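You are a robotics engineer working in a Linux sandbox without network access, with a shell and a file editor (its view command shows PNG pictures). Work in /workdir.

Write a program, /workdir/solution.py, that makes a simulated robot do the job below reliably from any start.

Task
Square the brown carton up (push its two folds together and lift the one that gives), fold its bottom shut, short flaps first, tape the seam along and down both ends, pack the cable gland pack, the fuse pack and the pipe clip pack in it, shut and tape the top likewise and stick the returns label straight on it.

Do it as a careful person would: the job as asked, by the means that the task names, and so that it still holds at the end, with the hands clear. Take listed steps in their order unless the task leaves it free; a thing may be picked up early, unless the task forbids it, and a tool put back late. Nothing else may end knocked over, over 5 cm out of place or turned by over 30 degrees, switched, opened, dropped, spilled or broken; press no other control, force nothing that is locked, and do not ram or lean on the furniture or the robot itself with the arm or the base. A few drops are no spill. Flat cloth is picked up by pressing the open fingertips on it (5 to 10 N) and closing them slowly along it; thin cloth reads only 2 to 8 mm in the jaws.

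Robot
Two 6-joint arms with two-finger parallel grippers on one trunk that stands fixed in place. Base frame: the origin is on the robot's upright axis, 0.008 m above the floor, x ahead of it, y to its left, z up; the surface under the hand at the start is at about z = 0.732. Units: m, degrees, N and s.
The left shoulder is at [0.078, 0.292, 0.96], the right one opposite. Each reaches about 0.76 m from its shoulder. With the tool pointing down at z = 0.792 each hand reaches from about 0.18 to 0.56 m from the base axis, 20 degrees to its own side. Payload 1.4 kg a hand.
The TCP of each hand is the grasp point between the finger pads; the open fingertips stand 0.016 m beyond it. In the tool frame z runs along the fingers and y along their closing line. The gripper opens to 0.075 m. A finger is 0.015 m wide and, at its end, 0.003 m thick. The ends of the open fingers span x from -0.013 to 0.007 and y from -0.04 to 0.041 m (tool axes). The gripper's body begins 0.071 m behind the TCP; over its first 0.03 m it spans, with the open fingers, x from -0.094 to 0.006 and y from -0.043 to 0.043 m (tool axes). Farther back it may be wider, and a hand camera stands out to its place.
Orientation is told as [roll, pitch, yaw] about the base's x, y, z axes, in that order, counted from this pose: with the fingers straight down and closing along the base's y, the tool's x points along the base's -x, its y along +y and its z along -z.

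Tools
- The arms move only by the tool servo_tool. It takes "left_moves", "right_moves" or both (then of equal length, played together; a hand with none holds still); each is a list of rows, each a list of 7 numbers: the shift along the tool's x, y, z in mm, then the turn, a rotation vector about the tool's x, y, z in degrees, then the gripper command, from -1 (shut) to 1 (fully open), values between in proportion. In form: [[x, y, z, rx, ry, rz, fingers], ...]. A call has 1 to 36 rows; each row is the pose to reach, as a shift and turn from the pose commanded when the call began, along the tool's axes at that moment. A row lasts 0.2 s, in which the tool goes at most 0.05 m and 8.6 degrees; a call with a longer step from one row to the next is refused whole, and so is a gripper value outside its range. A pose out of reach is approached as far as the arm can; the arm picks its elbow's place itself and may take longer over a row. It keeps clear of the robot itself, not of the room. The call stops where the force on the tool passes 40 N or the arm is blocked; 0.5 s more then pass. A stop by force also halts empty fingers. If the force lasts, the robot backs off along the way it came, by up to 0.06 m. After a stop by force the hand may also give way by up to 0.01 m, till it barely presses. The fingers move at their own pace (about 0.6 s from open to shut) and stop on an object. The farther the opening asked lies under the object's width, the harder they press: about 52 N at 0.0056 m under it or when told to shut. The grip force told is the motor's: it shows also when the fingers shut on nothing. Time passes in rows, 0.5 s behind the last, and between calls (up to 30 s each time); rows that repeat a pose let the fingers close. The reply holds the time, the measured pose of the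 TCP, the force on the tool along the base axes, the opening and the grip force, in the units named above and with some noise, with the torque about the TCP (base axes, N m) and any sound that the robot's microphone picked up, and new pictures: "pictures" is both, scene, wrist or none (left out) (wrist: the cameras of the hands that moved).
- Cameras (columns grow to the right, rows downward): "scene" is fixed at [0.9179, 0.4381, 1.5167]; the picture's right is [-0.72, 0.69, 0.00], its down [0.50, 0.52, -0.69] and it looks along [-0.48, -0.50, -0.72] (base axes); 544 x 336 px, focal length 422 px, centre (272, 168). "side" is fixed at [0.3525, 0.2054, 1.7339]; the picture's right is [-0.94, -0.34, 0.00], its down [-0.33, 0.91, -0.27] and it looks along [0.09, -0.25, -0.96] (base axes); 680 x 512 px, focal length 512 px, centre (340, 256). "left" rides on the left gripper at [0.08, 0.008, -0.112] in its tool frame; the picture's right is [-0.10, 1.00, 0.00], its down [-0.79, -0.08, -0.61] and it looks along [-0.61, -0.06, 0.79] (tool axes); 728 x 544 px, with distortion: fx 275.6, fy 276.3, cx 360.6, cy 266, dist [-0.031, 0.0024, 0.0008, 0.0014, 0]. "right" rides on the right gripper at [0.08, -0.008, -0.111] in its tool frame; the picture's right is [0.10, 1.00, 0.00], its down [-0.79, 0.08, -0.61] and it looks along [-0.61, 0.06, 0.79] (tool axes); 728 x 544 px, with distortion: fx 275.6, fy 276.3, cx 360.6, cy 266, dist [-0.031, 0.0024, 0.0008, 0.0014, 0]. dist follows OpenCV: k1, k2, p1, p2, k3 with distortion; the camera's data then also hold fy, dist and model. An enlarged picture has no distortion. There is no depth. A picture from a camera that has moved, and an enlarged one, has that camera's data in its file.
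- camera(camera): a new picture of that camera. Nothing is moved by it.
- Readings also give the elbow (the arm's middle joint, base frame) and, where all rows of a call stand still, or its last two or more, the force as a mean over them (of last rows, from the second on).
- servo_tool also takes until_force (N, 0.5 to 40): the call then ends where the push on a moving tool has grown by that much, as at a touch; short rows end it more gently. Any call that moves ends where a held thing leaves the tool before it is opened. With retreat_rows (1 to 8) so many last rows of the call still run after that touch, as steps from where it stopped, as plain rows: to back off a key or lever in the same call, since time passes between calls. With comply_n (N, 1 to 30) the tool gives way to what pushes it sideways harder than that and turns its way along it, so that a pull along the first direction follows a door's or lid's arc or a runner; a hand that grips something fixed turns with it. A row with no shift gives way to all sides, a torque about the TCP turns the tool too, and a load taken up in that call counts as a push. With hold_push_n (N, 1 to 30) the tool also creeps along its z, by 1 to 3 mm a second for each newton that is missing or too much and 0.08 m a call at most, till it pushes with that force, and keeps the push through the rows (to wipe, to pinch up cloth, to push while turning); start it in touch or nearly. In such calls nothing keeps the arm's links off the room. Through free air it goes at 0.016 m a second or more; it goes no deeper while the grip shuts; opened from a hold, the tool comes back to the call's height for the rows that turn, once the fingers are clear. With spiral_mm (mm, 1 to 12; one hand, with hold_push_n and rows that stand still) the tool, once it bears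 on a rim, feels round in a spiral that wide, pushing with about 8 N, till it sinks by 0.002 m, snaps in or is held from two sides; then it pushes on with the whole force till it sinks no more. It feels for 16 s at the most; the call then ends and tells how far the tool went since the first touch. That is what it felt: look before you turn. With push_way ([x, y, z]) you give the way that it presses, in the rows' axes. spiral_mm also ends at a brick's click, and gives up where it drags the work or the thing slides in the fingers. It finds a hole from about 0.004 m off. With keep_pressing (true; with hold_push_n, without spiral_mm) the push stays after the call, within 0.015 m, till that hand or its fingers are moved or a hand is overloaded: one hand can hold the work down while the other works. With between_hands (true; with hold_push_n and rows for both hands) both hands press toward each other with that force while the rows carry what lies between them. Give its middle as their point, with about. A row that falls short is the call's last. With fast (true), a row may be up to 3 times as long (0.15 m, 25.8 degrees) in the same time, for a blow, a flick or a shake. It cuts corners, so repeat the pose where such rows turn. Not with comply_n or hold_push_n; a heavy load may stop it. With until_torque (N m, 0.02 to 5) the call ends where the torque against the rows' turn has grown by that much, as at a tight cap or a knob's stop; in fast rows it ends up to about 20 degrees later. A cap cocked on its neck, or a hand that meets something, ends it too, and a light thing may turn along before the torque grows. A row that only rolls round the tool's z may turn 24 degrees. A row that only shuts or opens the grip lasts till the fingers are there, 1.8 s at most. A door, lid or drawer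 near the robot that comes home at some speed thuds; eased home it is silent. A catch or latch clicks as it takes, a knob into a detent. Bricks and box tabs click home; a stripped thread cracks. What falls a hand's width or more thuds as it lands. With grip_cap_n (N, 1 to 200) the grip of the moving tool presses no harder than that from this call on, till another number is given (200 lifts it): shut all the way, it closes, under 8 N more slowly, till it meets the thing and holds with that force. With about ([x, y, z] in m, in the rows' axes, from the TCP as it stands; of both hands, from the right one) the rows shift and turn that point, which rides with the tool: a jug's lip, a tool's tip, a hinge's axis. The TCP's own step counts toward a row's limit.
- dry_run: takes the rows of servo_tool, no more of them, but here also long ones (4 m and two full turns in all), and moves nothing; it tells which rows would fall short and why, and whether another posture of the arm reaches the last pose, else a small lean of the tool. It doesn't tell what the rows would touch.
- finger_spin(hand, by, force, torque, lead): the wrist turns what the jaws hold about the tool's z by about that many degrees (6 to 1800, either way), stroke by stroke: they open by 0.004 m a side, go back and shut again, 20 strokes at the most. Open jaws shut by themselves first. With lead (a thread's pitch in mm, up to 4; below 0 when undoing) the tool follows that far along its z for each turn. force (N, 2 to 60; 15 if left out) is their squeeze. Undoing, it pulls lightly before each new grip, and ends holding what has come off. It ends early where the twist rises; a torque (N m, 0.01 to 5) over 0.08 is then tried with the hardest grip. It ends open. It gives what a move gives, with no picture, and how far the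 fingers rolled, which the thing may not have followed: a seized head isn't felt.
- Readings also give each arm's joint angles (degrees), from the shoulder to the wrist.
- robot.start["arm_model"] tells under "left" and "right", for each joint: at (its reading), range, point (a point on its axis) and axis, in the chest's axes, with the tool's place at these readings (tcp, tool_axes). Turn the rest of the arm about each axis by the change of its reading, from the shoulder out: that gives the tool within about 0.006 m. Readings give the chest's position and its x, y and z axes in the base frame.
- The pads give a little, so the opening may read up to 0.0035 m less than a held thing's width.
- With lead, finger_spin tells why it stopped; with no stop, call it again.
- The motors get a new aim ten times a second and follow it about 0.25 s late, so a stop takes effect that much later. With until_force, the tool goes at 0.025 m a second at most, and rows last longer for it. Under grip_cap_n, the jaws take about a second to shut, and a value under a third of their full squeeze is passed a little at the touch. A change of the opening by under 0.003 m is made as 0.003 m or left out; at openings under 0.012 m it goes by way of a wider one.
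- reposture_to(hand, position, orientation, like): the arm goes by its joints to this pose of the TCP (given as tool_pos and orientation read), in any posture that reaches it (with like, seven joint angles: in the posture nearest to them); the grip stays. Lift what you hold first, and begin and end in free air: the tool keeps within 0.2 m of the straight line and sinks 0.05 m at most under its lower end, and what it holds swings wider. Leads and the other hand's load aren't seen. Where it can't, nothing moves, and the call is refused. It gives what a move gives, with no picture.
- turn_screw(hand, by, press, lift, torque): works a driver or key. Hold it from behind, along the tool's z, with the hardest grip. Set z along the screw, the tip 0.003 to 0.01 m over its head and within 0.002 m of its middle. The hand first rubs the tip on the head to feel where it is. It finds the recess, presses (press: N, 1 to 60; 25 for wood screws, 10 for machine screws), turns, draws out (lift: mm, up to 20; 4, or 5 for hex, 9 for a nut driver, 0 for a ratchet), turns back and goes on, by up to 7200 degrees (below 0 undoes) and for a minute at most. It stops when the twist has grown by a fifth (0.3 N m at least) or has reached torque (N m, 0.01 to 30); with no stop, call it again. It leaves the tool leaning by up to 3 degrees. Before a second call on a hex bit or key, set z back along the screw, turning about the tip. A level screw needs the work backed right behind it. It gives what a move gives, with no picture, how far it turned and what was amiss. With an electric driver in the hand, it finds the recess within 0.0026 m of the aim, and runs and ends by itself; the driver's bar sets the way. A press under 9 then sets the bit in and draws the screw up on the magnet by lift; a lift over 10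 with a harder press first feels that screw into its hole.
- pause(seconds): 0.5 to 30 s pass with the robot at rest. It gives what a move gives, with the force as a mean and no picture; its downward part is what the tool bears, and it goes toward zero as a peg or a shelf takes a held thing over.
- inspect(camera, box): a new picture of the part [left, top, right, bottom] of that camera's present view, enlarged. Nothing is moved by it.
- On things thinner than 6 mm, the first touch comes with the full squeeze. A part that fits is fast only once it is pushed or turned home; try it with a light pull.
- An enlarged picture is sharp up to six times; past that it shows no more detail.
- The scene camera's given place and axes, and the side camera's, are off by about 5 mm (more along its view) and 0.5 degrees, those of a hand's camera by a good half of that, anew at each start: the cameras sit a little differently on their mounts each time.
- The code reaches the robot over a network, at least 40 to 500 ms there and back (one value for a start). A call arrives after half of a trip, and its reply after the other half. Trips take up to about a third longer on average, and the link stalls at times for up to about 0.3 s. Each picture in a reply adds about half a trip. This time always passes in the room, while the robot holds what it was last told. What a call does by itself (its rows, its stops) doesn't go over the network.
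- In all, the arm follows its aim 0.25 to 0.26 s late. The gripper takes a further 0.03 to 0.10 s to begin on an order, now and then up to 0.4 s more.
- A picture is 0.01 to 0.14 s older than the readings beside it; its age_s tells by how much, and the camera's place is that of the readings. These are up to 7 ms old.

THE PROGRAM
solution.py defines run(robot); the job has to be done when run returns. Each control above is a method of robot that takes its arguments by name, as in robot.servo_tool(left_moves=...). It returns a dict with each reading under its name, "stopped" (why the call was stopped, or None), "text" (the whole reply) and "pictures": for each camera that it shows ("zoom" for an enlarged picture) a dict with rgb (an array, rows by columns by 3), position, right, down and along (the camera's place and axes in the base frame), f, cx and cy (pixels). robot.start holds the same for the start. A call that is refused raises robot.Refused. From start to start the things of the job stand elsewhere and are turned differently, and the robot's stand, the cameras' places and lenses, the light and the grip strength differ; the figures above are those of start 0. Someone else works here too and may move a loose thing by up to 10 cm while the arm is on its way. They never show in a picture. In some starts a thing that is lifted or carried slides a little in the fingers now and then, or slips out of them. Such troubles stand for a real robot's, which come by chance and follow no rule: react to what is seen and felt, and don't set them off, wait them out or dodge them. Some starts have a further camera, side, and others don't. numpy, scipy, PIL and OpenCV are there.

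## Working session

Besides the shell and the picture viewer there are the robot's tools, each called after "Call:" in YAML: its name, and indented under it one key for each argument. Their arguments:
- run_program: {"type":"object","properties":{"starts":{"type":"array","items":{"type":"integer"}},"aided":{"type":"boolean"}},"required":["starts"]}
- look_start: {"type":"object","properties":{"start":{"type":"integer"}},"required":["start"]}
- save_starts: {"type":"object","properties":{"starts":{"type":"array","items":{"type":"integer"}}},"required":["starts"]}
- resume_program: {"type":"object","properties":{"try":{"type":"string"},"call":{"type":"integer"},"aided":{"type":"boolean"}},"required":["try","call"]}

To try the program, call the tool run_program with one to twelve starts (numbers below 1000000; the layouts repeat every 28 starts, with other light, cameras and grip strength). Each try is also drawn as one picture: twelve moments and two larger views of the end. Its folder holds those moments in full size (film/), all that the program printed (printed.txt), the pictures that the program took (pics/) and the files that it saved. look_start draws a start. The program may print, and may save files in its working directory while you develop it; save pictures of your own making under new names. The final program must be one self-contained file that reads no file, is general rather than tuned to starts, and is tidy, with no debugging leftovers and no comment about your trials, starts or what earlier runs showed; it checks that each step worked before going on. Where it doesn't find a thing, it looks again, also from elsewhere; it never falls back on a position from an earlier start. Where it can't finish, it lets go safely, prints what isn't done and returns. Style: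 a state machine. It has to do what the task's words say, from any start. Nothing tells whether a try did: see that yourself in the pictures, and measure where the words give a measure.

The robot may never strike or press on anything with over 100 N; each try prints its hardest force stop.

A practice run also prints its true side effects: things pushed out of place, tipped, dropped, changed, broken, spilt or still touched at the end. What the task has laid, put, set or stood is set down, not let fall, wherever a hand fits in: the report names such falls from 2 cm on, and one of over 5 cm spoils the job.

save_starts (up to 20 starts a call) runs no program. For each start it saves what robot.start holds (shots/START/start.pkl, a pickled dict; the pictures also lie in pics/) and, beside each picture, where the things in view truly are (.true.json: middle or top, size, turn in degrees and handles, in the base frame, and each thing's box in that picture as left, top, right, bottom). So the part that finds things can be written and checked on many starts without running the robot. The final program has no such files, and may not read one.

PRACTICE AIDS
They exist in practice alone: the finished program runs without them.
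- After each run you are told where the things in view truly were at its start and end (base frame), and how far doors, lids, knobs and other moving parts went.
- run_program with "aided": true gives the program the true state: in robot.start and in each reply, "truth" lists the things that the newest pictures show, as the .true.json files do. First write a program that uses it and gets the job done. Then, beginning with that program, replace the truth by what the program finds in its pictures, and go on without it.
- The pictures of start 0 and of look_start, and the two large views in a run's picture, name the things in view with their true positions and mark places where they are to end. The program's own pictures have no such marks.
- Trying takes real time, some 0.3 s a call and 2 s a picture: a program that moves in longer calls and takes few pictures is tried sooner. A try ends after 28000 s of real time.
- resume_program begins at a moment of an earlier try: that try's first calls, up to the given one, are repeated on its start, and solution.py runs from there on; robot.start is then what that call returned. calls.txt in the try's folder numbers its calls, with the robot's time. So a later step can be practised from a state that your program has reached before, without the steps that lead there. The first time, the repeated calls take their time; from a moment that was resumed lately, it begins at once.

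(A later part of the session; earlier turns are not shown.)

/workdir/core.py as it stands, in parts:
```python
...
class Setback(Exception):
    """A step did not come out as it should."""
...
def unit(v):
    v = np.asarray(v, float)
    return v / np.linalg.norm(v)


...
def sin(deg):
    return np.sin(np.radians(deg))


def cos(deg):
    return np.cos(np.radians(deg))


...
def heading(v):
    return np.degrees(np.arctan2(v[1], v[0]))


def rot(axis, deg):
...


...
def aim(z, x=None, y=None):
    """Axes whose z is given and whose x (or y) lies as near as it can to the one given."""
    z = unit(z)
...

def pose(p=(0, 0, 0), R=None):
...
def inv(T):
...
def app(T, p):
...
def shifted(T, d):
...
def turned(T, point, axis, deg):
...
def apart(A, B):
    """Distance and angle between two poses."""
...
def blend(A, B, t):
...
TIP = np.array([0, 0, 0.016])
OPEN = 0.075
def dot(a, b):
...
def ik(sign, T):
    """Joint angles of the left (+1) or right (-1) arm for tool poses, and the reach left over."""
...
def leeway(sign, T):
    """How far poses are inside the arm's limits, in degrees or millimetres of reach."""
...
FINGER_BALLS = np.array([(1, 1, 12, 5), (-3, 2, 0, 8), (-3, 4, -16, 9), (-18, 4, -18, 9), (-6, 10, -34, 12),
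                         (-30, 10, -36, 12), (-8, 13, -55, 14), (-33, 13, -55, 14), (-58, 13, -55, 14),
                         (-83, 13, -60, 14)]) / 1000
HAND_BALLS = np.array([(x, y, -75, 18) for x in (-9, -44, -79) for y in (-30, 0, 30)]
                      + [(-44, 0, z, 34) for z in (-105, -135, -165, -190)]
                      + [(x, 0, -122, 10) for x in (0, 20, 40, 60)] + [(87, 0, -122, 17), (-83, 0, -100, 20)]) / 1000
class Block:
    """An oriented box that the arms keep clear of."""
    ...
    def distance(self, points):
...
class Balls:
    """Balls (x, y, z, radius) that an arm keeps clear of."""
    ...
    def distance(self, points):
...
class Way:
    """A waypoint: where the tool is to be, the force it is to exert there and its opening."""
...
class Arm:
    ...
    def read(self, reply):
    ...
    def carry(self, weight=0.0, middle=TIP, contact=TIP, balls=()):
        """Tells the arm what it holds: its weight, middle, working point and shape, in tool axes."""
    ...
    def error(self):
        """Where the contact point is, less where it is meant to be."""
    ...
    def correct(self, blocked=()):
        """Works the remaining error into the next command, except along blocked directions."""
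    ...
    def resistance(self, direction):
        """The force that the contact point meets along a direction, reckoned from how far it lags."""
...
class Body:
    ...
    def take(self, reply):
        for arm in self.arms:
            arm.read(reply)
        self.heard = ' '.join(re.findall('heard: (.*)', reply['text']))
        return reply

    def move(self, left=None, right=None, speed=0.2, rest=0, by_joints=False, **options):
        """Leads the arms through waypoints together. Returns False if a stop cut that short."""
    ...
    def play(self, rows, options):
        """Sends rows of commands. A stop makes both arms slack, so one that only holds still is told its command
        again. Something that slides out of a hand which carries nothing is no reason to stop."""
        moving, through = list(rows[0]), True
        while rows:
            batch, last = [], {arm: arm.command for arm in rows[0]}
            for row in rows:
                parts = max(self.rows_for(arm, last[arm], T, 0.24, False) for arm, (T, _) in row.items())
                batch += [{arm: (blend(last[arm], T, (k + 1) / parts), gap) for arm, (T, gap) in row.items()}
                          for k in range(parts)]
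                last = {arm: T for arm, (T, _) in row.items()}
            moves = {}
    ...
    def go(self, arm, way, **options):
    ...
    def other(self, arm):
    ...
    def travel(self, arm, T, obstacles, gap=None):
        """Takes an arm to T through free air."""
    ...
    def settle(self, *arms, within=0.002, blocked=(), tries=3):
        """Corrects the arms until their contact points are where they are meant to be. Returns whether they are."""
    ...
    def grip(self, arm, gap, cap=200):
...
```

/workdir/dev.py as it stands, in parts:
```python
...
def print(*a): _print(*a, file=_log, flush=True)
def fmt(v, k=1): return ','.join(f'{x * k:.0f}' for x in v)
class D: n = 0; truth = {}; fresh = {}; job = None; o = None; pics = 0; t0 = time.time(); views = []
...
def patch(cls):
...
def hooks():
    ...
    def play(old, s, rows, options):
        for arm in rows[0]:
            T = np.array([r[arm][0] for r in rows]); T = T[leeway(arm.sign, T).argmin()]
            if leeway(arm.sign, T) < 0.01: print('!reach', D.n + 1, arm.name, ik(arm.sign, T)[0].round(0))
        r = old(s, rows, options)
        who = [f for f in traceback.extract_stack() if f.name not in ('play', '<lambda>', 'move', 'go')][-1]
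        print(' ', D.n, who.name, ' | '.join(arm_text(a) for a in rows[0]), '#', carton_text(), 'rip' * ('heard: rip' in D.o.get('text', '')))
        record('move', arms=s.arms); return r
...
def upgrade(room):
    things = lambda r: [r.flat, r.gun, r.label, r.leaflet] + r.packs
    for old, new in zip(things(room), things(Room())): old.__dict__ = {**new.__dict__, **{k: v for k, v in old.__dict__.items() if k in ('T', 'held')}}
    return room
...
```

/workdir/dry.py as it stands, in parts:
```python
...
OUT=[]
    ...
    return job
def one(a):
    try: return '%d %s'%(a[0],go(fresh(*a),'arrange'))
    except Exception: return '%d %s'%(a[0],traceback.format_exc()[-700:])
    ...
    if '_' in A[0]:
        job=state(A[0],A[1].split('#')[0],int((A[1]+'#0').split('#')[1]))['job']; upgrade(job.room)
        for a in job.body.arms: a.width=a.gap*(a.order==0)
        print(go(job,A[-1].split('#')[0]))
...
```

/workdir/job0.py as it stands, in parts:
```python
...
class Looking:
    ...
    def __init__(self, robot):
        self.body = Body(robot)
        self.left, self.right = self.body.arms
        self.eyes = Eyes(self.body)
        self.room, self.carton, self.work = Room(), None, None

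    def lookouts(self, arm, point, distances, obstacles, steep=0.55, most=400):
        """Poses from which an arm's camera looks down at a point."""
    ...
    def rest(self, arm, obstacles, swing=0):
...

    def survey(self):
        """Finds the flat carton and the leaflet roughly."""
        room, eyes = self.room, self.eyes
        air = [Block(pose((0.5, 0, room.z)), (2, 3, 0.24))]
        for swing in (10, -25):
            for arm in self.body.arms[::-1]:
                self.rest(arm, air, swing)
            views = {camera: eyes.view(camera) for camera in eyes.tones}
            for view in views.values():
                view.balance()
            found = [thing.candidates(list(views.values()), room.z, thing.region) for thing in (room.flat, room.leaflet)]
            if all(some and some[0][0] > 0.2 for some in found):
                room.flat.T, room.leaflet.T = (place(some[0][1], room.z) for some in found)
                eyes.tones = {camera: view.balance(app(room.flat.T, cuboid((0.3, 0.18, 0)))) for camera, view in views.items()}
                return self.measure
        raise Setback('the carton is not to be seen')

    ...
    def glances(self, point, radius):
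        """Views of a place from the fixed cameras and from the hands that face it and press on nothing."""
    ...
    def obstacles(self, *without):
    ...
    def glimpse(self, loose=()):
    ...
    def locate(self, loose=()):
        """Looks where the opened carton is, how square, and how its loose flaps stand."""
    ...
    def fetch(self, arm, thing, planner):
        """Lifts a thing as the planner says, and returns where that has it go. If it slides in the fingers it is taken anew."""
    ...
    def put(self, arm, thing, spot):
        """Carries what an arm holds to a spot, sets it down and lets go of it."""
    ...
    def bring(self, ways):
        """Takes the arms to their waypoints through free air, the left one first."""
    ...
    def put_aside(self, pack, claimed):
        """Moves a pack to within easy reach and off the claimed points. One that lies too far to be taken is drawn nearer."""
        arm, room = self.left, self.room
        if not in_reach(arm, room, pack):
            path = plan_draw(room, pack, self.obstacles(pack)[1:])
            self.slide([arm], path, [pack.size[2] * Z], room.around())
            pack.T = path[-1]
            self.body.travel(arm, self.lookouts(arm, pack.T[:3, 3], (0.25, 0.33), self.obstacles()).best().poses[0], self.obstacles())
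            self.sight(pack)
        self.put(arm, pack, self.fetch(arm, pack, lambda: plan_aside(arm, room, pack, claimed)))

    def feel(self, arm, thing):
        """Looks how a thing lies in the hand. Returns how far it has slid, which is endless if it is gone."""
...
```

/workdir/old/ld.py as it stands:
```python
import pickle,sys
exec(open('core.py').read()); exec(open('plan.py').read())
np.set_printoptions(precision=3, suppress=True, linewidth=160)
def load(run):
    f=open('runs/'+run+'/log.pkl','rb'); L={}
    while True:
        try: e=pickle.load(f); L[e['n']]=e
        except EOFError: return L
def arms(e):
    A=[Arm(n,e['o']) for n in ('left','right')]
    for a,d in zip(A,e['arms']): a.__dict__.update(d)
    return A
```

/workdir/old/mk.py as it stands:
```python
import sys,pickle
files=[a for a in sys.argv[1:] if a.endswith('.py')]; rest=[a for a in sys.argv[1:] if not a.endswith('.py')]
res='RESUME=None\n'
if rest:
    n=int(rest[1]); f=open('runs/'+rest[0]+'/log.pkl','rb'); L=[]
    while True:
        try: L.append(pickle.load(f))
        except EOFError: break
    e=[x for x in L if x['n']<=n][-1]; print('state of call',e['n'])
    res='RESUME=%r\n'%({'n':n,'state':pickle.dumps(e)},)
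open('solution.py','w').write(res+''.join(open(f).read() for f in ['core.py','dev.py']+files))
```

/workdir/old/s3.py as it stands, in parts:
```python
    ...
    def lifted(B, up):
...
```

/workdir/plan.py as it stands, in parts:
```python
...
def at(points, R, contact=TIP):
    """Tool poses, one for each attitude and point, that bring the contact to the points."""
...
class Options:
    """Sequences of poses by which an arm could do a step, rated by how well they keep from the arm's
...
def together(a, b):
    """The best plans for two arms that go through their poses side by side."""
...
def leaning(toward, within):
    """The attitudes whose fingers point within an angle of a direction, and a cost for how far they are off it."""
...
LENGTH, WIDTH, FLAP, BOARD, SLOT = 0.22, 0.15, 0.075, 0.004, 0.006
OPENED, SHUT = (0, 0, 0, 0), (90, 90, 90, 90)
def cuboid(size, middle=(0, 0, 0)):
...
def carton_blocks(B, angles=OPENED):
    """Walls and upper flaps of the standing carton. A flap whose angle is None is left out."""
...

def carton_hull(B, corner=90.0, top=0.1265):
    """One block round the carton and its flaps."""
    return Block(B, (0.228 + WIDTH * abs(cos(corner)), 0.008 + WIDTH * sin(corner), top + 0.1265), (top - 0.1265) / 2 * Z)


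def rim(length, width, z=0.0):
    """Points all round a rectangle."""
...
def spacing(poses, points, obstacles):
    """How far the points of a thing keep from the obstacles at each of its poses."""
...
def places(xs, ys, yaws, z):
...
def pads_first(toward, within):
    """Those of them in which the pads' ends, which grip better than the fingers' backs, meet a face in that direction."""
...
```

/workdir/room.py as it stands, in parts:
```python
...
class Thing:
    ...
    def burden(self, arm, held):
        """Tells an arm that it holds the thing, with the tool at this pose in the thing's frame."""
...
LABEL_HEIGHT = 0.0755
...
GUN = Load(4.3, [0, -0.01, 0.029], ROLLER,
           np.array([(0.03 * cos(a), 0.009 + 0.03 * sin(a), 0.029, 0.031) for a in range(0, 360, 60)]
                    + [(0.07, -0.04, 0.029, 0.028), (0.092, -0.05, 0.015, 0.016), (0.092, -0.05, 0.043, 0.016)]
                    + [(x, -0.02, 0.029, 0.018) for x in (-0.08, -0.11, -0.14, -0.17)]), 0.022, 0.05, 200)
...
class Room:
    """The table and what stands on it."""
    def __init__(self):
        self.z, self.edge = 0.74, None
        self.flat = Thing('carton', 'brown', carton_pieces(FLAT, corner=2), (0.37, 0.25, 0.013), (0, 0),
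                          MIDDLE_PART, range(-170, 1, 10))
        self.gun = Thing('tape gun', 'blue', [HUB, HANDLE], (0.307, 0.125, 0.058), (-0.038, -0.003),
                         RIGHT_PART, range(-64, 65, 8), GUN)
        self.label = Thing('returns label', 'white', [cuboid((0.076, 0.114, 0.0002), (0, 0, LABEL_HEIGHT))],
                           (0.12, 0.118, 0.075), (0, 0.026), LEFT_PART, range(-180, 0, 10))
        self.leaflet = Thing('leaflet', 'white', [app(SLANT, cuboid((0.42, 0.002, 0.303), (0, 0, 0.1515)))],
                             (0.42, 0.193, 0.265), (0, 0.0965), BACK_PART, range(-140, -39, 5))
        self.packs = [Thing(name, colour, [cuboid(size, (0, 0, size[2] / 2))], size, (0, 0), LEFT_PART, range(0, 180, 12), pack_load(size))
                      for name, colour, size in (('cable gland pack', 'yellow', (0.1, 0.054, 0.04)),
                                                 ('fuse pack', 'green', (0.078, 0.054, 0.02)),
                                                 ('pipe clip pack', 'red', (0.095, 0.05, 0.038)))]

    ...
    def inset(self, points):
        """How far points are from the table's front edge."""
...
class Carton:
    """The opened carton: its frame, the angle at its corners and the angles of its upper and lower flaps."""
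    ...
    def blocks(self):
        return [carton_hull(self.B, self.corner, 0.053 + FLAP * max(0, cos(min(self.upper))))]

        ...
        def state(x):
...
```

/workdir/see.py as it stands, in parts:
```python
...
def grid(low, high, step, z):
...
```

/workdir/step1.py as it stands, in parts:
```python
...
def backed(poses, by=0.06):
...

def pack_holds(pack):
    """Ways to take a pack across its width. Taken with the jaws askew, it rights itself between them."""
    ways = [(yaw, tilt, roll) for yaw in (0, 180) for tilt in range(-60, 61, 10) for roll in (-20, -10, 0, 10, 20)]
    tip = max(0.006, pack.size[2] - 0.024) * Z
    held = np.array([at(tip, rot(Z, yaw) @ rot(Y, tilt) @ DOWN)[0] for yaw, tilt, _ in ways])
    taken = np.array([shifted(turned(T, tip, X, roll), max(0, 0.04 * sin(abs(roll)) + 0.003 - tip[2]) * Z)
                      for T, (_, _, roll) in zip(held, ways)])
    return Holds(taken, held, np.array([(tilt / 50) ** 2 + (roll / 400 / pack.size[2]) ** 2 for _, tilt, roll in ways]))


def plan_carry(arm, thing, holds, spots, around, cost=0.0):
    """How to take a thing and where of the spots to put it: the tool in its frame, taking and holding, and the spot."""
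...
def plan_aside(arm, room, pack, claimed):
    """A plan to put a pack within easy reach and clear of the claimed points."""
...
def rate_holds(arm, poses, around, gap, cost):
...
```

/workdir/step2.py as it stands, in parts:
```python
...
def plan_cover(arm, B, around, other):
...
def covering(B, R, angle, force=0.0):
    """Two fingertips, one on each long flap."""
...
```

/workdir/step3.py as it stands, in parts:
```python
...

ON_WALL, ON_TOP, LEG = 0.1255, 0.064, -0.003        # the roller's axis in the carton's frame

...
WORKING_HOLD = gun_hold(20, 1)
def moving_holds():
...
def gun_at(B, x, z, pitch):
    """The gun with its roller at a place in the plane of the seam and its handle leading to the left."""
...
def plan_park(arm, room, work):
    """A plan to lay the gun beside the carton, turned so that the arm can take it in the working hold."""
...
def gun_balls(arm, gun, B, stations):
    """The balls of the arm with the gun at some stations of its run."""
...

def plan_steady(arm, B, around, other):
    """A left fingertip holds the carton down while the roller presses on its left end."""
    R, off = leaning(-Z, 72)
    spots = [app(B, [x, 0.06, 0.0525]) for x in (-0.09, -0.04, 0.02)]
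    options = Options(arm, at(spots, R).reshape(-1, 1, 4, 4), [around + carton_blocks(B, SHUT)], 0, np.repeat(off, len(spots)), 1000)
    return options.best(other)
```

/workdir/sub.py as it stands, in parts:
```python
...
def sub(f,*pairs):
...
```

View /workdir/v/m.png

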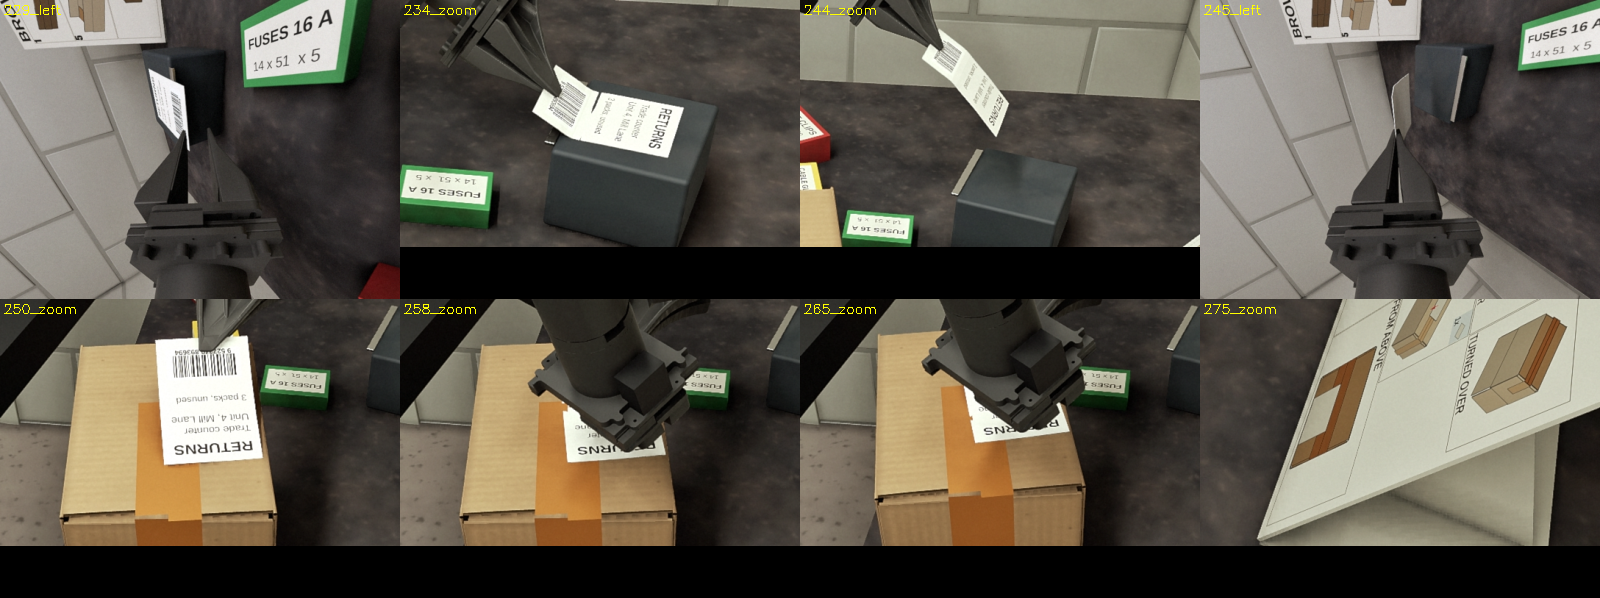

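```bash
cd /workdir && cat sub.py && cat > job3.py <<'E'


class Taping(Folding):
    """Taping the seam of whichever end is up."""

    def turn_gun(self):
        """The wrist cannot take the gun in the working hold as it lies, so it is first laid down turned."""
        gun = self.room.gun
        self.home = gun.T
        self.park = self.fetch(self.right, gun, lambda: plan_park(self.right, self.room, self.work))
        self.put(self.right, gun, self.park)
        return self.fold_short_flaps

    def take_gun(self):
        self.fetch(self.right, self.room.gun, lambda: (WORKING_HOLD, WORKING_HOLD, None))
        return self.cover

    def cover(self):
        """The left hand shuts both long flaps and stays on them."""
        body, arm, gun, B = self.body, self.left, self.room.gun, self.locate((1, 3))
        R = plan_cover(arm, B, self.room.around(), gun_balls(self.right, gun, B, [(0.03, ON_TOP, -18)])).poses[0, :3, :3]
        body.travel(arm, shifted(covering(B, R, 45).T, 0.05 * Z), self.obstacles(), OPEN)
        body.go(arm, covering(B, R, 40), speed=0.08)
        body.settle(arm, tries=1)
        force = 0
        for angle in (52, 60, 68, 76, 84, 90):
            body.go(arm, covering(B, R, angle, force + 2.5), speed=0.06, rest=1)
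            force = min(20, arm.resistance(-Z))
        body.go(arm, covering(B, R, 90, 25), speed=0.06, rest=1)
        if not -0.035 < arm.error()[2] < 0.004:
            raise Setback('the long flaps do not shut')
        self.carton.upper = SHUT
        self.glimpse()
        return self.start_tape

    def roll(self, stations, pitch, force=0.0, toward=None):
        """Leads the roller through stations (x, z) of the carton's frame, pressing toward a direction of that frame.
        If the left hand is on the carton it pushes against that."""
        B, (left, right) = self.carton.B, self.body.arms
        normals = [] if toward is None else [B[:3, :3] @ toward]
        push = force * sum(normals, 0 * Z)
        brace = Way(left.goal, [*(-0.6 * push[:2]), left.force[2]]) if left.force.any() else None
        for x, z in stations:
            right.correct(normals)
            self.body.move(brace, Way(gun_at(B, x, z, pitch) @ self.room.gun.held, push), speed=0.03)
            if right.gap < 0.01:
                raise Setback('the tape gun has slipped from the hand')
            if np.linalg.norm(right.error()) > 0.025:
                raise Setback('the roller is off the seam')

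    def stick(self, stations, pitch, toward):
        """Rolls the tape on. Where no rip tells that more of it has come off the roll, the roller presses harder."""
        missed = 0
        for k, station in enumerate(stations):
            for force in (3, 6.5, 7.5, 9, 10.5)[k > 0:]:
                self.roll([station], pitch, force, toward)
                if 'rip' in self.body.heard:
                    break
            else:
                missed += 1
        if missed > 1:
            raise Setback('the tape does not stick')

    def start_tape(self):
        """Tapes up the right end and as far along the seam as the left hand leaves room."""
        self.body.travel(self.right, gun_at(self.carton.B, 0.16, 0, -35) @ self.room.gun.held, self.obstacles())
        self.feel(self.right, self.room.gun)
        self.roll([(0.14, 0), (0.134, 0)], -35)
        self.stick([(ON_WALL, z) for z in LEG], -35, -X)
        self.roll([(ON_WALL, 0.043)], -35, 3, -X)
        self.roll([(ON_WALL, 0.05)], -35, 1.5, -X)
        self.roll([(0.128, 0.06), (0.127, 0.069), (0.122, 0.072)], -35)
        self.roll([(0.114, 0.072)], -26)
        self.roll([(0.104, 0.069)], -18)
        self.stick([(x, ON_TOP) for x in SEAM[:4]], -18, -Z)
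        self.withdraw(self.left)
        return self.finish_tape

    def finish_tape(self):
        """Tapes the rest of the seam and down the left end, and draws the gun away until the tape parts."""
        body, (left, right), gun, B = self.body, self.body.arms, self.room.gun, self.locate()
        self.stick([(x, ON_TOP) for x in SEAM[4:]], -18, -Z)
        self.roll([(-0.103, ON_TOP)], -18, 3, -Z)
        self.roll([(-0.108, ON_TOP)], -18, 1.5, -Z)
        self.roll([(-0.114, 0.07)], -12)
        self.roll([(-0.126, 0.069)], -4)
        self.roll([(-0.133, 0.06), (-0.133, 0.042)], 5)
        steady = plan_steady(left, B, self.room.around(), gun_balls(right, gun, B, [(-0.128, ON_TOP, 5), (-ON_WALL, 0, 5)])).poses[0]
        body.travel(left, backed(steady, 0.03), self.obstacles(), 0)
        body.go(left, [steady, Way(steady, -10 * Z), Way(steady, -20 * Z)], speed=0.04)
        self.stick([(-ON_WALL, z) for z in LEG[::-1]], 5, X)
        self.roll([(-ON_WALL, 0), (-0.15, 0)], 5)
        body.go(right, plan_cut(right, gun, B, self.obstacles(), left).poses[-1], speed=0.04)
        if 'snap' not in body.heard:
            raise Setback('the tape has not parted')
        self.withdraw(left)
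        return self.park_gun

    def park_gun(self):
        self.put(self.right, self.room.gun, self.park)
        return self.return_gun if self.packed else self.turn_over

    def return_gun(self):
        gun = self.room.gun
        self.put(self.right, gun, self.fetch(self.right, gun, lambda: plan_return(self.right, gun, self.home, self.obstacles(gun))))
        return self.take_label
E
cat > step4.py <<'E'


# ---------------------------------------------------------------- turning the carton over and packing it

# For each quarter turn: the point of the carton that goes to the top when it hangs, and its pose after it.
QUARTERS = [((0, 0.055, 0.014), pose((0, 0.03, 0.079), rot(X, 90))), ((0, 0, 0.036), pose(0.0525 * Z))]
FLOOR = -0.045


def plan_turn(arms, B, there, pivot, table, around):
    """Two fingertips on the end walls are an axle by which the carton is lifted. Returns the axle's path and their plans."""
    ends = [pose(app(T, pivot), rot(Z, heading(T[:, 0]))) for T in (B, there)]
    high = table + 0.01 + np.linalg.norm(cuboid((0, 0.158, 0.179), 0.037 * Z) - pivot, axis=1).max()
    path = [ends[0]] * 2 + [shifted(T, (high - T[2, 3]) * Z) for T in ends] + [ends[1]] * 2
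    options = []
    for arm in arms:
        R, off = pads_first(arm.sign * (ends[0] + ends[1])[:3, 0], 61)
        points = [app(T, -arm.sign * (0.115 + gap) * X) for T, gap in zip(path, (0.025, 0, 0, 0, 0, 0.025))]
        options.append(Options(arm, at(points, R), [around + [Block(T, (0.228, 0.32, 0.3))] for T in path], 0, 2 * off))
    return path, together(*options)


Berth = namedtuple('Berth', 'across lean height')
BERTHS = {'cable gland pack': Berth(0.039, 20, 0), 'pipe clip pack': Berth(-0.032, -10, 0), 'fuse pack': Berth(0.004, 0, 0.039)}


def packing_holds(pack):
    return pack_holds(pack, (-50, -40, -30), 0.01)


def way_in(arm, B, pack, held):
    """Poses of the tool from above the open carton down to a pack's berth. The hand only just fits in: it goes
    down midway between the end walls, and leans to lay the pack to one side."""
    across, lean, height = BERTHS[pack.name]
    R = rot(X, lean) @ rot(Z, heading(-held[:, 0]))
    T = pose((0, across, FLOOR + height + pack.size[1] / 2 * abs(sin(lean))), R) @ held
    balls = np.vstack([FINGER_BALLS, HAND_BALLS, pack.burden(copy(arm), held).load])
    along = app(T, balls[:, :3])[:, 0]
    T = shifted(T, (0.002 - ((along + balls[:, 3]).max() + (along - balls[:, 3]).min()) / 2) * X)
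    above = shifted(T, 0.045 * R[:, 2])
    return B @ [shifted(above, (0.15 - height) * Z), shifted(above, (0.075 - height) * Z), above, T]


def plan_packing(arm, room, pack, carton):
    holds, around = packing_holds(pack), room.around(pack)
    ways = [way_in(arm, carton.B, pack, held) for held in holds.held]
    cost = Options(arm, ways, [around + carton_blocks(carton.B)] * 2 + [around] * 2, pack.size[1], holds.cost).rating
    k = rate_holds(arm, pack.T @ holds.taken, around + carton.blocks(), OPEN, cost)
    if k.min() > 6:
        raise Setback('the %s lies awkwardly' % pack.name)
    return holds.taken[k.argmin()], holds.held[k.argmin()], None
E
cat > job4.py <<'E'


class Packing(Taping):
    """Turning the carton over and filling it."""

    def turn_over(self):
        """From here on the carton's frame points to its top."""
        self.carton = Carton(self.carton.B @ pose(R=rot(X, 180)), 180 - self.carton.corner, OPENED, SHUT)
        return self.turn

    def turn(self):
        """Lifted between two fingertips, off its middle, the carton swings round by a quarter turn."""
        body, B = self.body, self.locate()
        if B[2, 2] > 0.5:
            return self.take_pack
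        pivot, there = QUARTERS[int(B[2, 2] > -0.5)]
        path, plans = plan_turn(body.arms, B, self.work @ there, pivot, self.room.z, self.room.around())

        def lead(k, squeeze, lift=0.0, speed=0.06):
            body.move(*(Way(plan.poses[k], arm.sign * squeeze * path[k][:3, 0] + lift * Z) for arm, plan in zip(body.arms, plans)), speed=speed)

        self.bring({arm: Way(plan.poses[0], gap=0) for arm, plan in zip(body.arms, plans)})
        body.settle(*body.arms)
        for squeeze in (0, 3, 7):
            lead(1, squeeze)
        for k in (2, 3, 4):
            lead(k, 7, 0.5, 0.04)
        for k, squeeze in ((4, 3), (4, 0), (5, 0)):
            lead(k, squeeze)
        self.carton.B = self.work @ there
        for arm in body.arms:
            self.rest(arm, self.obstacles())
        return self.turn

    def take_pack(self):
        arm, room = self.left, self.room
        pack = next((pack for pack in room.packs if pack not in self.packed), None)
        if pack is None:
            return self.fold_short_flaps
        try:
            plan_packing(arm, room, pack, self.carton)
        except Setback:
            self.put_aside(pack, app(self.carton.B, rim(0.3, 0.24, FLOOR)))
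        self.fetch(arm, pack, lambda: plan_packing(arm, room, pack, self.carton))
        return self.stow_pack

    def stow_pack(self):
        body, arm, B = self.body, self.left, self.locate()
        pack = next(pack for pack in self.room.packs if pack.held is not None)
        self.rest(self.right, self.obstacles(), 10)
        body.travel(arm, way_in(arm, B, pack, pack.held)[0], self.obstacles())
        if self.feel(arm, pack) == np.inf:
            raise Setback('the %s has slipped from the hand' % pack.name)
        poses = list(way_in(arm, B, pack, pack.held))
        for T in poses[:-1]:
            body.go(arm, T, speed=0.06)
            body.settle(arm, tries=2)
        body.go(arm, [poses[-1], Way(poses[-1], -1.5 * Z)], speed=0.04)
        arm.carry()
        pack.T, pack.held = arm.T @ inv(pack.held), None
        body.go(arm, arm.goal)
        body.grip(arm, pack.size[1] + 0.007)
        body.go(arm, poses[-2::-1], speed=0.06)
        self.rest(arm, self.obstacles(), -20)
        body.travel(self.right, self.lookouts(self.right, app(B, [0.03, 0, 0]), (0.33, 0.38), self.obstacles(), 0.97).best().poses[0], self.obstacles())
        self.glimpse()
        self.packed.append(pack)
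        return self.take_pack
E
cat > step5.py <<'E'


# ---------------------------------------------------------------- the label

LABEL_PLACE = pose((0, 0.034, 0.0525 - LABEL_HEIGHT), rot(Z, -90))


def plan_label(arm, room, carton):
    """The tool pinches the label's free end, lifts it off the feeder, and lays it down along an arc, since it droops."""
    ways = [(tilt, side, slant) for tilt in (25, 30, 35, 40) for side in (1, -1) for slant in range(-60, 61, 10)]
    holds = np.array([at([0, -0.044, LABEL_HEIGHT], aim(cos(tilt) * Y - sin(tilt) * Z, x=side * X) @ rot(Y, slant), TIP + 0.003 * X)
                      for tilt, side, slant in ways])
    taking = [room.label.T @ pose(d) for d in ((0, -0.035, 0), (0, 0, 0), (0, -0.03, 0.14))]
    laying = [carton.B @ LABEL_PLACE @ pose((0, 0.1 * (1 - cos(angle)), 0.1 * sin(angle) + up))
              for angle, up in ((45, 0.05), (45, 0), (35, 0), (25, 0), (15, 0), (7, 0))]
    scenes = [room.around(room.label) + carton.blocks()] * 9
    return Options(arm, (taking + laying) @ holds, scenes, [0.02, 0.02] + [0] * 7,
                   np.array([((tilt - 30) / 15) ** 2 + (slant / 40) ** 2 for tilt, _, slant in ways])).best()


def plan_press(arm, carton, around, other):
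    """A fingertip above and on each third of the label."""
    R, off = leaning(-Z, 50)
    points = [(0, y, LABEL_HEIGHT + up) for y in (0.038, 0.005, -0.038) for up in (0.025, 0)]
    poses = at(app(carton.B @ LABEL_PLACE, points), R)
    best = Options(arm, poses[:, :4], [around] * 4, 0, off).best(other.balls(other.q)[None])
    return at(app(carton.B @ LABEL_PLACE, points), best.poses[0, :3, :3]).reshape(3, 2, 4, 4)
E
cat > job5.py <<'E'


class Labelling(Packing):
    """Sticking the label on the shut top."""

    def take_label(self):
        body, arm, label = self.body, self.left, self.room.label
        self.locate()
        self.rest(self.right, self.obstacles())
        body.travel(arm, plan_label(arm, self.room, self.carton).poses[0], self.obstacles(), 0.02)
        poses = plan_label(arm, self.room, self.carton).poses
        body.settle(arm)
        body.go(arm, poses[1], speed=0.04)
        body.settle(arm)
        body.grip(arm, 0, 20)
        body.go(arm, poses[2], speed=0.04)
        arm.carry(balls=[(*(d * poses[2, 2, :3] + 0.016 * Z), 0.035) for d in (-0.03, -0.07)])
        body.travel(arm, poses[3], self.obstacles())
        arm.carry()
        body.settle(arm)
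        self.glances(app(arm.T, TIP), 0.15)
        body.go(arm, list(poses[4:]), speed=0.04)
        return self.press_label

    def press_label(self):
        """The right fingertip presses each third of the label on, and holds it while the left hand comes off the glue."""
        body, (left, right), B = self.body, self.body.arms, self.carton.B
        spots = plan_press(right, self.carton, self.room.around(), left)
        body.travel(right, spots[0, 0], self.obstacles(), 0)
        for k, (above, on) in enumerate(spots):
            body.go(right, [above, on, Way(on, -7 * Z)], speed=0.04, rest=3)
            if k == 1:
                body.go(right, Way(on, -13 * Z))
                body.grip(left, 0.012)
                body.go(left, shifted(left.goal, -0.05 * B[:3, 0]), speed=0.025)
                self.withdraw(left)
            body.go(right, [on, above], speed=0.06)
        self.withdraw(right)
        self.locate()
E
cat > /tmp/e.py <<'E'
from sub import *
sub('step3.py', "ON_WALL, ON_TOP, LEG = 0.1255, 0.064, -0.003        # the roller's axis in the carton's frame",
 "ON_WALL, ON_TOP = 0.1255, 0.064                             # the roller's axis in the carton's frame\nLEG, SEAM = (0, 0.02, 0.04), np.linspace(0.1, -0.1, 11)     # where it presses the tape on")
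put('step3.py', '''def plan_steady(arm, B, around, other):
    """A left fingertip holds the carton down while the roller presses on its left end."""
    R, off = pads_first(-Z, 61)
    spots = np.array([(x, y, 0.0525) for x in (-0.06, -0.03, 0, 0.03) for y in (0.01, 0.03, 0.05)])
    cost = np.add.outer(2 * off, 40 * spots[:, 1]).ravel()
    return Options(arm, at(app(B, spots), R).reshape(-1, 1, 4, 4), [around + carton_blocks(B, SHUT)], 0, cost, 1000).best(other)


def plan_cut(arm, gun, B, around, other):
    """The gun is drawn on from the end of its run, to wherever there is room."""
    ways = [(y, z, pitch) for y in (-1, -0.5, 0) for z in (0, 0.5) for pitch in (5, -10, -25)]
    poses = [[shifted(gun_at(B, -ON_WALL, 0, pitch), 0.135 * B[:3, :3] @ unit([-1, y, z])) @ gun.held] for y, z, pitch in ways]
    return Options(arm, poses, [around], arm.gap, np.array([z - y / 2 for y, z, _ in ways])).best(other.balls(other.q)[None])


def plan_return(arm, gun, home, around):
    steps = places((-0.015, 0, 0.015), (-0.015, 0, 0.015), (-10, 0, 10), 0)
    spots = home @ pose(gun.middle) @ steps @ pose(-gun.middle)
    cost = [np.dot(apart(T, pose()), [60, 0.08]) for T in steps] + np.exp((0.04 - spacing(spots, GUN.balls[:, :3], around[1:])) / 0.01)
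    return plan_carry(arm, gun, moving_holds(), spots, around, cost)
''')
sub('step1.py', 'def pack_holds(pack):', 'def pack_holds(pack, tilts=range(-60, 61, 10), along=0.0):', 'for tilt in range(-60, 61, 10) for roll', 'for tilt in tilts for roll',
 "at(tip, rot(Z, yaw) @ rot(Y, tilt)", "at(tip + along * cos(yaw) * X, rot(Z, yaw) @ rot(Y, tilt)")
sub('room.py', """                                                 ('fuse pack', 'green', (0.078, 0.054, 0.02)),
                                                 ('pipe clip pack', 'red', (0.095, 0.05, 0.038)))]""",
"""                                                 ('pipe clip pack', 'red', (0.095, 0.05, 0.038)),
                                                 ('fuse pack', 'green', (0.078, 0.054, 0.02)))]""",
"        return [carton_hull(self.B, self.corner, 0.053 + FLAP * max(0, cos(min(self.upper))))]",
'''        """One block round the carton and its flaps."""
        top, foot = (0.053 + FLAP * max(0, cos(min(angles))) for angles in (self.upper, self.lower))
        return [Block(self.B, (0.228 + WIDTH * abs(cos(self.corner)), 0.008 + WIDTH * sin(self.corner), top + foot), (top - foot) / 2 * Z)]''')
s=open('plan.py').read(); a=s.index('def carton_hull'); b=s.index('def rim'); open('plan.py','w').write(s[:a]+s[b:])
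sub('job0.py', "self.room, self.carton, self.work = Room(), None, None", "self.room, self.packed = Room(), []\n        self.carton = self.work = self.home = self.park = None",
"    def survey(self):", '''    def withdraw(self, arm):
        """An arm stops pressing, draws back and goes to rest."""
        self.body.go(arm, [arm.goal, backed(arm.goal)], speed=0.06)
        self.rest(arm, self.obstacles())

    def survey(self):''')
sub('core.py', "self.heard = ' '.join(re.findall('heard: (.*)', reply['text']))", "self.heard += ' '.join(re.findall('heard: (.*)', reply['text']))",
"moving, through = list(rows[0]), True", "moving, through, self.heard = list(rows[0]), True, ''")
sub('dev.py', "    things = lambda r:", "    room.packs.sort(key=lambda p: -p.size[2])\n    things = lambda r:", "upgrade(job.room)", "upgrade(job.room); job.__dict__.setdefault('packed', [])",
 "'rip' * ('heard: rip' in D.o.get('text', ''))", "'rip' * ('rip' in s.heard)")
sub('dry.py', "; upgrade(job.room)\n", "; upgrade(job.room); job.__dict__.setdefault('packed',[])\n")
E
python3 - < /tmp/e.py; grep -n carton_hull *.py | grep -v solution; python3 dry.py 076_start47 tape start_tape
```

```text
import re
def sub(f,*pairs):
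    s=open(f).read()
    for a,b in zip(pairs[::2],pairs[1::2]):
        assert s.count(a)>=1,(f,a); s=s.replace(a,b)
    open(f,'w').write(s)
def put(f,code):
    """replace (or append) the functions/methods given in code"""
    s=open(f).read(); ind=re.match(r'\n*( *)',code).group(1)
    for part in re.split(r'\n+(?=%s(?:def|class) )'%ind,code.strip('\n')):
        head=re.match(r' *(?:def|class) \w+',part).group()
        m=re.search(r'^%s\b.*?(?=\n+ {0,%d}\S|\n*\Z)'%(re.escape(head),len(ind)),s,re.M|re.S)
        s=s[:m.start()]+part+s[m.end():] if m else s.rstrip('\n')+('\n\n' if ind else '\n\n\n')+part+'\n'
    open(f,'w').write(s)
turn SETBACK the right arm has no room ['turn', 'plan_turn', '__init__'] 1s 
```

```bash
cd /workdir && python3 - <<'E'
from sub import *
sub('step4.py', "R, off = pads_first(arm.sign * (ends[0] + ends[1])[:3, 0], 61)", "R, off = leaning(arm.sign * (ends[0] + ends[1])[:3, 0], 68)")
E
cat > t.py <<'E'
import sys; sys.argv=['x']; exec(open('dry.py').read())
job=state('076_start47','tape')['job']; upgrade(job.room); job.packed=[]
old=plan_turn
def plan_turn(*a):
    path,pl=old(*a)
    for p,s in zip(pl,(1,-1)): print(round(p.cost,2), path[0][:3,0]@p.poses[0,:3,:3], leeway(s,p.poses).round())
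    return path,pl
print(go(job,'start_tape'))
E
python3 t.py
```

```text
Traceback (most recent call last):
  File "/workdir/t.py", line 8, in <module>
    print(go(job,'start_tape'))
          ~~^^^^^^^^^^^^^^^^^^
  File "<string>", line 24, in go
  File "solution.py", line 1934, in start_tape
    T = np.array([r[arm][0] for r in rows]); T = T[leeway(arm.sign, T).argmin()]
    ^^^^^^^^^^^^^^^^^^^^^^^^^^^^^^^^^^^
  File "solution.py", line 1911, in roll
    def deco(f):
    
ValueError: matmul: Input operand 1 does not have enough dimensions (has 0, gufunc core with signature (n?,k),(k,m?)->(n?,m?) requires 1)
```

```bash
cd /workdir && python3 - <<'E'
from sub import *
sub('dry.py', """        job=state(A[0],A[1].split('#')[0],int((A[1]+'#0').split('#')[1]))['job']; upgrade(job.room); job.__dict__.setdefault('packed',[])
        for a in job.body.arms: a.width=a.gap*(a.order==0)
        print(go(job,""", "        print(go(resumed(*A[:2]),", "def one(a):", """def resumed(run,name):
    job=state(run,name.split('#')[0],int((name+'#0').split('#')[1]))['job']; upgrade(job.room); job.__dict__.setdefault('packed',[])
    for a in job.body.arms: a.width=a.gap*(a.order==0)
    return job
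def one(a):""")
sub('t.py', "job=state('076_start47','tape')['job']; upgrade(job.room); job.packed=[]", "job=resumed('076_start47','tape')")
E
python3 t.py
```

```text
0.3 [-0.112  0.343  0.933] [26. 29. 36. 32. 29. 23.]
2.04 [-0.419  0.742 -0.523] [21. 29. 17. 25. 28. 25.]
0.39 [-0.075  0.497  0.864] [28. 34. 34. 34. 33. 27.]
1.47 [-0.38  -0.727 -0.571] [26. 28. 27. 27. 28. 25.]
take_pack SETBACK the left arm has no room ['take_pack', 'fetch', '<lambda>', 'plan_packing', '__init__'] 2s 
```

```bash
cd /workdir && cat > t.py <<'E'
import sys; sys.argv=['x']; exec(open('dry.py').read())
job=resumed('076_start47','tape'); B=job.work@QUARTERS[1][1]; L=job.left; print(B[:3,3],heading(B[:,0]))
for pack in job.room.packs:
    H=packing_holds(pack)
    for held in H.held[2:15:5]:
        W=way_in(L,B,pack,held); pack.burden(L,held); out=[]
        for T in [W[0],blend(W[0],W[1],.5),W[1],blend(W[1],W[2],.5),W[2],W[3]]:
            b=L.balls(ik(1,T)[0],pack.size[1]); d=np.array([o.distance(b[:,:3])-b[:,3] for o in carton_blocks(B)]).reshape(4,2,-1).min(1)
            out.append(' '.join('%d(%d)'%(1000*x.min(),x.argmin()) if x.min()<.012 else '-' for x in d))
        print(pack.name[:4],fmt(app(inv(B)@W[3]@inv(held),[0,0,0]),1000),leeway(1,W).round(),' | '.join(out))
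E
python3 t.py
```

```text
[ 0.43  -0.14   0.791] -50.0
cabl 58,39,-36 [23. 47. 59. 55.] - - - - | 0(45) - - - | -4(45) - 0(37) - | -4(45) - 0(37) 11(18) | -4(45) - 0(37) 3(19) | -4(45) 7(4) 0(37) -
cabl 55,39,-36 [-19.   7.  22.  27.] - - - - | 5(45) - - - | -1(45) - - - | -1(46) - 2(37) 10(18) | -1(46) - 2(37) 3(19) | -1(46) 9(4) 2(37) -
cabl 49,39,-36 [-59. -33. -16.  -9.] - - - - | - - - - | - - - - | - - -13(37) 11(19) | - - -7(37) 5(19) | - 10(4) -1(37) -
pipe 60,-32,-41 [20. 45. 58. 55.] - - - - | 0(46) - - - | -2(46) - 1(37) - | -2(46) - 1(37) 10(16) | -2(46) - 1(37) 10(16) | -2(46) - 1(37) 2(16)
pipe 57,-32,-41 [-21.   5.  21.  26.] - - - - | 8(46) - - - | 0(45) - 11(37) - | 0(45) - 4(37) - | 0(45) - 4(37) - | 0(45) - 4(37) 4(16)
pipe 49,-32,-41 [-59. -32. -15.  -9.] - - - - | - - - - | - - - - | - - -13(37) - | - - -7(37) - | - - -1(37) 5(16)
fuse 65,4,-6 [18. 41. 48. 53.] - - - - | 2(46) - - - | 2(45) - 6(37) - | 2(46) - 6(37) - | 2(45) - 6(37) - | 2(45) - 6(37) -
fuse 62,4,-6 [-23.   2.  10.  17.] - - - - | - - - - | 5(46) - 11(37) - | 5(45) - 9(37) - | 5(46) - 9(37) - | 5(45) - 9(37) -
fuse 49,4,-6 [-56. -30. -21. -13.] - - - - | - - - - | - - 9(37) - | - - -6(37) - | - - -13(37) - | - - -5(37) -
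```

```bash
cd /workdir && python3 - <<'E'
from sub import *
put('step4.py', '''def packing_holds(pack):
    return pack_holds(pack, (-50, -40, -30), pack.size[0] / 2 - 0.022)


def way_in(arm, B, pack, held):
    """Poses of the tool from above the open carton down to a pack's berth. The hand only just fits in: it goes
    down midway between the end walls, and leans to lay the pack to one side."""
    across, lean, height = BERTHS[pack.name]
    facing, tilt = rot(Z, heading(-held[:, 0])), np.degrees(np.arccos(-held[2, 2]))
    corners = cuboid(pack.size, pack.middle)
    outline = np.vstack([corners, app(held, [(-0.096, 0, -0.05), (0.099, 0, -0.134)])])

    def tool(least_tilt, up):
        R = rot(X, lean) @ rot(Y, min(0, tilt - least_tilt)) @ facing
        along = outline @ R[0]
        return pose((0.002 - (along.max() + along.min()) / 2, across - min(up, 0.045) * sin(lean),
                     FLOOR + height + up - (corners @ R[2]).min()), R) @ held

    return B @ [tool(55, 0.19 - height), tool(48, 0.11 - height), tool(42, 0.045), tool(40, 0)]
''')
E
sed -i 's/pack.burden(L,held); //' t.py; python3 t.py;  python3 dry.py 076_start47 tape start_tape
```

```text
[ 0.43  -0.14   0.791] -50.0
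cabl 52,39,-36 [31. 37. 47. 50.] - - - - | - - - - | - - 11(37) - | - - 11(37) 10(18) | - - 11(37) 3(19) | - 7(4) 3(41) -
cabl 45,39,-36 [28. 27. 20. 20.] - - - - | - - - - | - - 11(37) - | - - 11(37) 11(18) | 9(19) - 11(37) 2(19) | 8(19) 9(4) 10(37) -
cabl 48,39,-28 [24. 25. 18. 19.] - - - - | - - - - | - - - - | - - 10(37) - | 11(19) - 11(37) 2(19) | 8(9) 10(4) 10(37) -
pipe 55,-32,-41 [31. 37. 47. 49.] - - - - | - - - - | - - 11(37) - | - - 11(37) 10(16) | - - 11(37) 10(16) | - - 5(41) 2(16)
pipe 47,-32,-41 [27. 27. 20. 20.] - - - - | - - - - | - - 11(37) - | - - 11(37) 11(16) | 9(9) - 11(37) - | 8(19) - 10(37) 4(16)
pipe 50,-32,-33 [23. 25. 18. 19.] - - - - | - - - - | - - - - | - - 10(37) - | - - 11(37) - | 8(9) - 10(37) 5(16)
fuse 63,4,-6 [34. 38. 43. 48.] - - - - | - - 11(37) - | - - 11(37) - | - - 11(37) - | - - 11(37) - | - - 11(37) -
fuse 56,4,-6 [31. 29. 15. 17.] - - - - | - - - - | - - 11(37) - | - - 11(37) - | - - 11(37) - | 8(9) - 10(37) -
fuse 57,4,1 [28. 27. 13. 15.] - - - - | - - - - | - - 11(37) - | - - 11(37) - | - - 11(37) - | 8(19) - 10(37) -
take_pack SETBACK the left arm has no room ['take_pack', 'fetch', '<lambda>', 'plan_packing', '__init__'] 2s 
```

```bash
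cd /workdir && python3 - <<'E'
from sub import *
put('step1.py', '''def plan_aside(arm, room, pack, work, claimed, around):
    """A plan to put a pack clear of the claimed points, where it is easy to take for packing."""
    spots = places(np.arange(0.2, 0.62, 0.02), np.arange(0.0, 0.66, 0.02), range(-75, 76, 15), room.z)
    outline = grid((-0.05, -0.04), (0.05, 0.04), 0.02, 0.01).reshape(-1, 3)
    free = np.minimum(spacing(spots, outline, around[1:] + [Balls(np.insert(claimed, 3, 0.01, 1))]), room.inset(spots[:, :3, 3]) - 0.05)
    good = (free > 0.008) & (app(inv(room.edge), spots[:, :3, 3])[:, 1] < 0.6)
    cost = rate_holds(arm, spots[good] @ pack_holds(pack, [-40]).held[0], room.around(pack) + [Block(work, (0.23, 0.16, 0.36))], OPEN,
                      2 * np.exp(-free[good] / 0.02))
    best = np.argsort(cost)[:min(120, np.isfinite(cost).sum())]
    return plan_carry(arm, pack, pack_holds(pack), spots[good][best], around, cost[best])
''')
sub('job0.py', "plan_aside(arm, room, pack, claimed)", "plan_aside(arm, room, pack, self.work, claimed, self.obstacles(pack))")
E
cat > drystub.py <<'E'
@patch(Looking)
def put_aside(old,s,pack,c): OUT.append('aside'+pack.name[0]+'2'*bool(s.carton)); return old(s,pack,c)
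@patch(Looking)
def slide(old,s,arms,*a): OUT.append('slide%d'%len(arms)); return old(s,arms,*a)
E
python3 dry.py 076_start47 tape start_tape; time python3 dry.py all
```

```text
take_pack SETBACK the left arm has no room ['take_pack', 'fetch', '<lambda>', 'plan_packing', '__init__'] 2s asidep2
0 take_pack SETBACK the left arm has no room ['take_pack', 'fetch', '<lambda>', 'plan_packing', '__init__'] 7s asidec slide2 reach(let_go r -2) asidep2
1 take_pack SETBACK the left arm has no room ['take_pack', 'fetch', '<lambda>', 'plan_packing', '__init__'] 7s asidec slide2 asidep2
2 take_pack SETBACK the left arm has no room ['take_pack', 'fetch', '<lambda>', 'plan_packing', '__init__'] 7s asidec asidef slide2 asidep2
3 take_pack SETBACK the left arm has no room ['take_pack', 'fetch', '<lambda>', 'plan_packing', '__init__'] 7s asidep asidef slide2 asidep2
4 take_pack SETBACK the left arm has no room ['take_pack', 'fetch', '<lambda>', 'plan_packing', '__init__'] 7s asidec slide2 asidep2
5 take_pack SETBACK the left arm has no room ['take_pack', 'fetch', '<lambda>', 'plan_packing', '__init__'] 6s asidec slide2 asidep2
6 take_pack SETBACK the left arm has no room ['take_pack', 'fetch', '<lambda>', 'plan_packing', '__init__'] 4s asidep2
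7 take_pack SETBACK the left arm has no room ['take_pack', 'fetch', '<lambda>', 'plan_packing', '__init__'] 6s asidef slide2 asidep2
8 take_pack SETBACK the left arm has no room ['take_pack', 'fetch', '<lambda>', 'plan_packing', '__init__'] 6s asidec slide2 asidep2
9 take_pack SETBACK the left arm has no room ['take_pack', 'fetch', '<lambda>', 'plan_packing', '__init__'] 5s slide2 asidep2
10 take_pack SETBACK the left arm has no room ['take_pack', 'fetch', '<lambda>', 'plan_packing', '__init__'] 5s asidec reach(let_go r -5) reach(travel r -2) asidep2
11 take_pack SETBACK the left arm has no room ['take_pack', 'fetch', '<lambda>', 'plan_packing', '__init__'] 5s asidep2
12 take_pack SETBACK the left arm has no room ['take_pack', 'fetch', '<lambda>', 'plan_packing', '__init__'] 5s slide2 reach(let_go r -2) asidep2
13 take_pack SETBACK the left arm has no room ['take_pack', 'fetch', '<lambda>', 'plan_packing', '__init__'] 7s asidef slide2 reach(let_go r -2) asidep2
14 take_pack SETBACK the left arm has no room ['take_pack', 'fetch', '<lambda>', 'plan_packing', '__init__'] 6s asidec asidep slide2 asidep2
15 take_pack SETBACK the left arm has no room ['take_pack', 'fetch', '<lambda>', 'plan_packing', '__init__'] 5s asidep2
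16 take_pack SETBACK the left arm has no room ['take_pack', 'fetch', '<lambda>', 'plan_packing', '__init__'] 6s asidef slide2 asidep2
17 take_pack SETBACK the left arm has no room ['take_pack', 'fetch', '<lambda>', 'plan_packing', '__init__'] 6s slide2 asidep2
18 take_pack SETBACK the left arm has no room ['take_pack', 'fetch', '<lambda>', 'plan_packing', '__init__'] 5s asidef asidep2
19 take_pack SETBACK the left arm has no room ['take_pack', 'fetch', '<lambda>', 'plan_packing', '__init__'] 4s asidep2
20 take_pack SETBACK the left arm has no room ['take_pack', 'fetch', '<lambda>', 'plan_packing', '__init__'] 6s slide2 asidep2
21 take_pack SETBACK the left arm has no room ['take_pack', 'fetch', '<lambda>', 'plan_packing', '__init__'] 6s slide2 asidep2
22 take_pack SETBACK the left arm has no room ['take_pack', 'fetch', '<lambda>', 'plan_packing', '__init__'] 5s slide2 asidep2
23 take_pack SETBACK the left arm has no room ['take_pack', 'fetch', '<lambda>', 'plan_packing', '__init__'] 5s slide2 asidep2
24 take_pack SETBACK the left arm has no room ['take_pack', 'fetch', '<lambda>', 'plan_packing', '__init__'] 8s asidec asidef slide2 reach(let_go r -6) reach(travel r -3) asidep2
25 take_pack SETBACK the left arm cannot reach ['take_pack', '<lambda>', 'put_aside', 'put_aside', 'fetch', '<lambda>', 'plan_aside', 'plan_carry', 'rate_holds', '__init__'] 7s asidef slide2 asidep2
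26 press_label ok 8s slide2 asidep2
27 arrange SETBACK the left arm cannot reach ['arrange', '<lambda>', 'put_aside', 'put_aside', 'fetch', '<lambda>', 'plan_aside', 'plan_carry', 'rate_holds', '__init__'] 1s asidec
real	1m24.316s
user	2m23.850s
sys	0m14.061s
```

```bash
cd /workdir && python3 - <<'E'
from sub import *
put('step4.py', '''def plan_packing(arm, room, pack, carton):
    holds, around = packing_holds(pack), room.around(*room.packs)
    ways = [way_in(arm, carton.B, pack, held) for held in holds.held]
    cost = Options(arm, ways, [around] * 4, pack.size[1], holds.cost + 6 * (holds.held[:, 2, 2] + cos(45)) ** 2).rating
    cost = rate_holds(arm, pack.T @ holds.taken, room.around(pack) + carton.blocks(), OPEN, cost)
    if cost.min() > 6:
        raise Setback('the %s lies awkwardly' % pack.name)
    return holds.taken[cost.argmin()], holds.held[cost.argmin()], None
''')
E
python3 dry.py 076_start47 tape start_tape; python3 mk.py until=fold_short_flaps 076_start47 tape as=start_tape; (python3 dry.py all > v/dry.txt 2>&1 &)
```

```text
press_label ok 4s 
resume 076_start47 211
```

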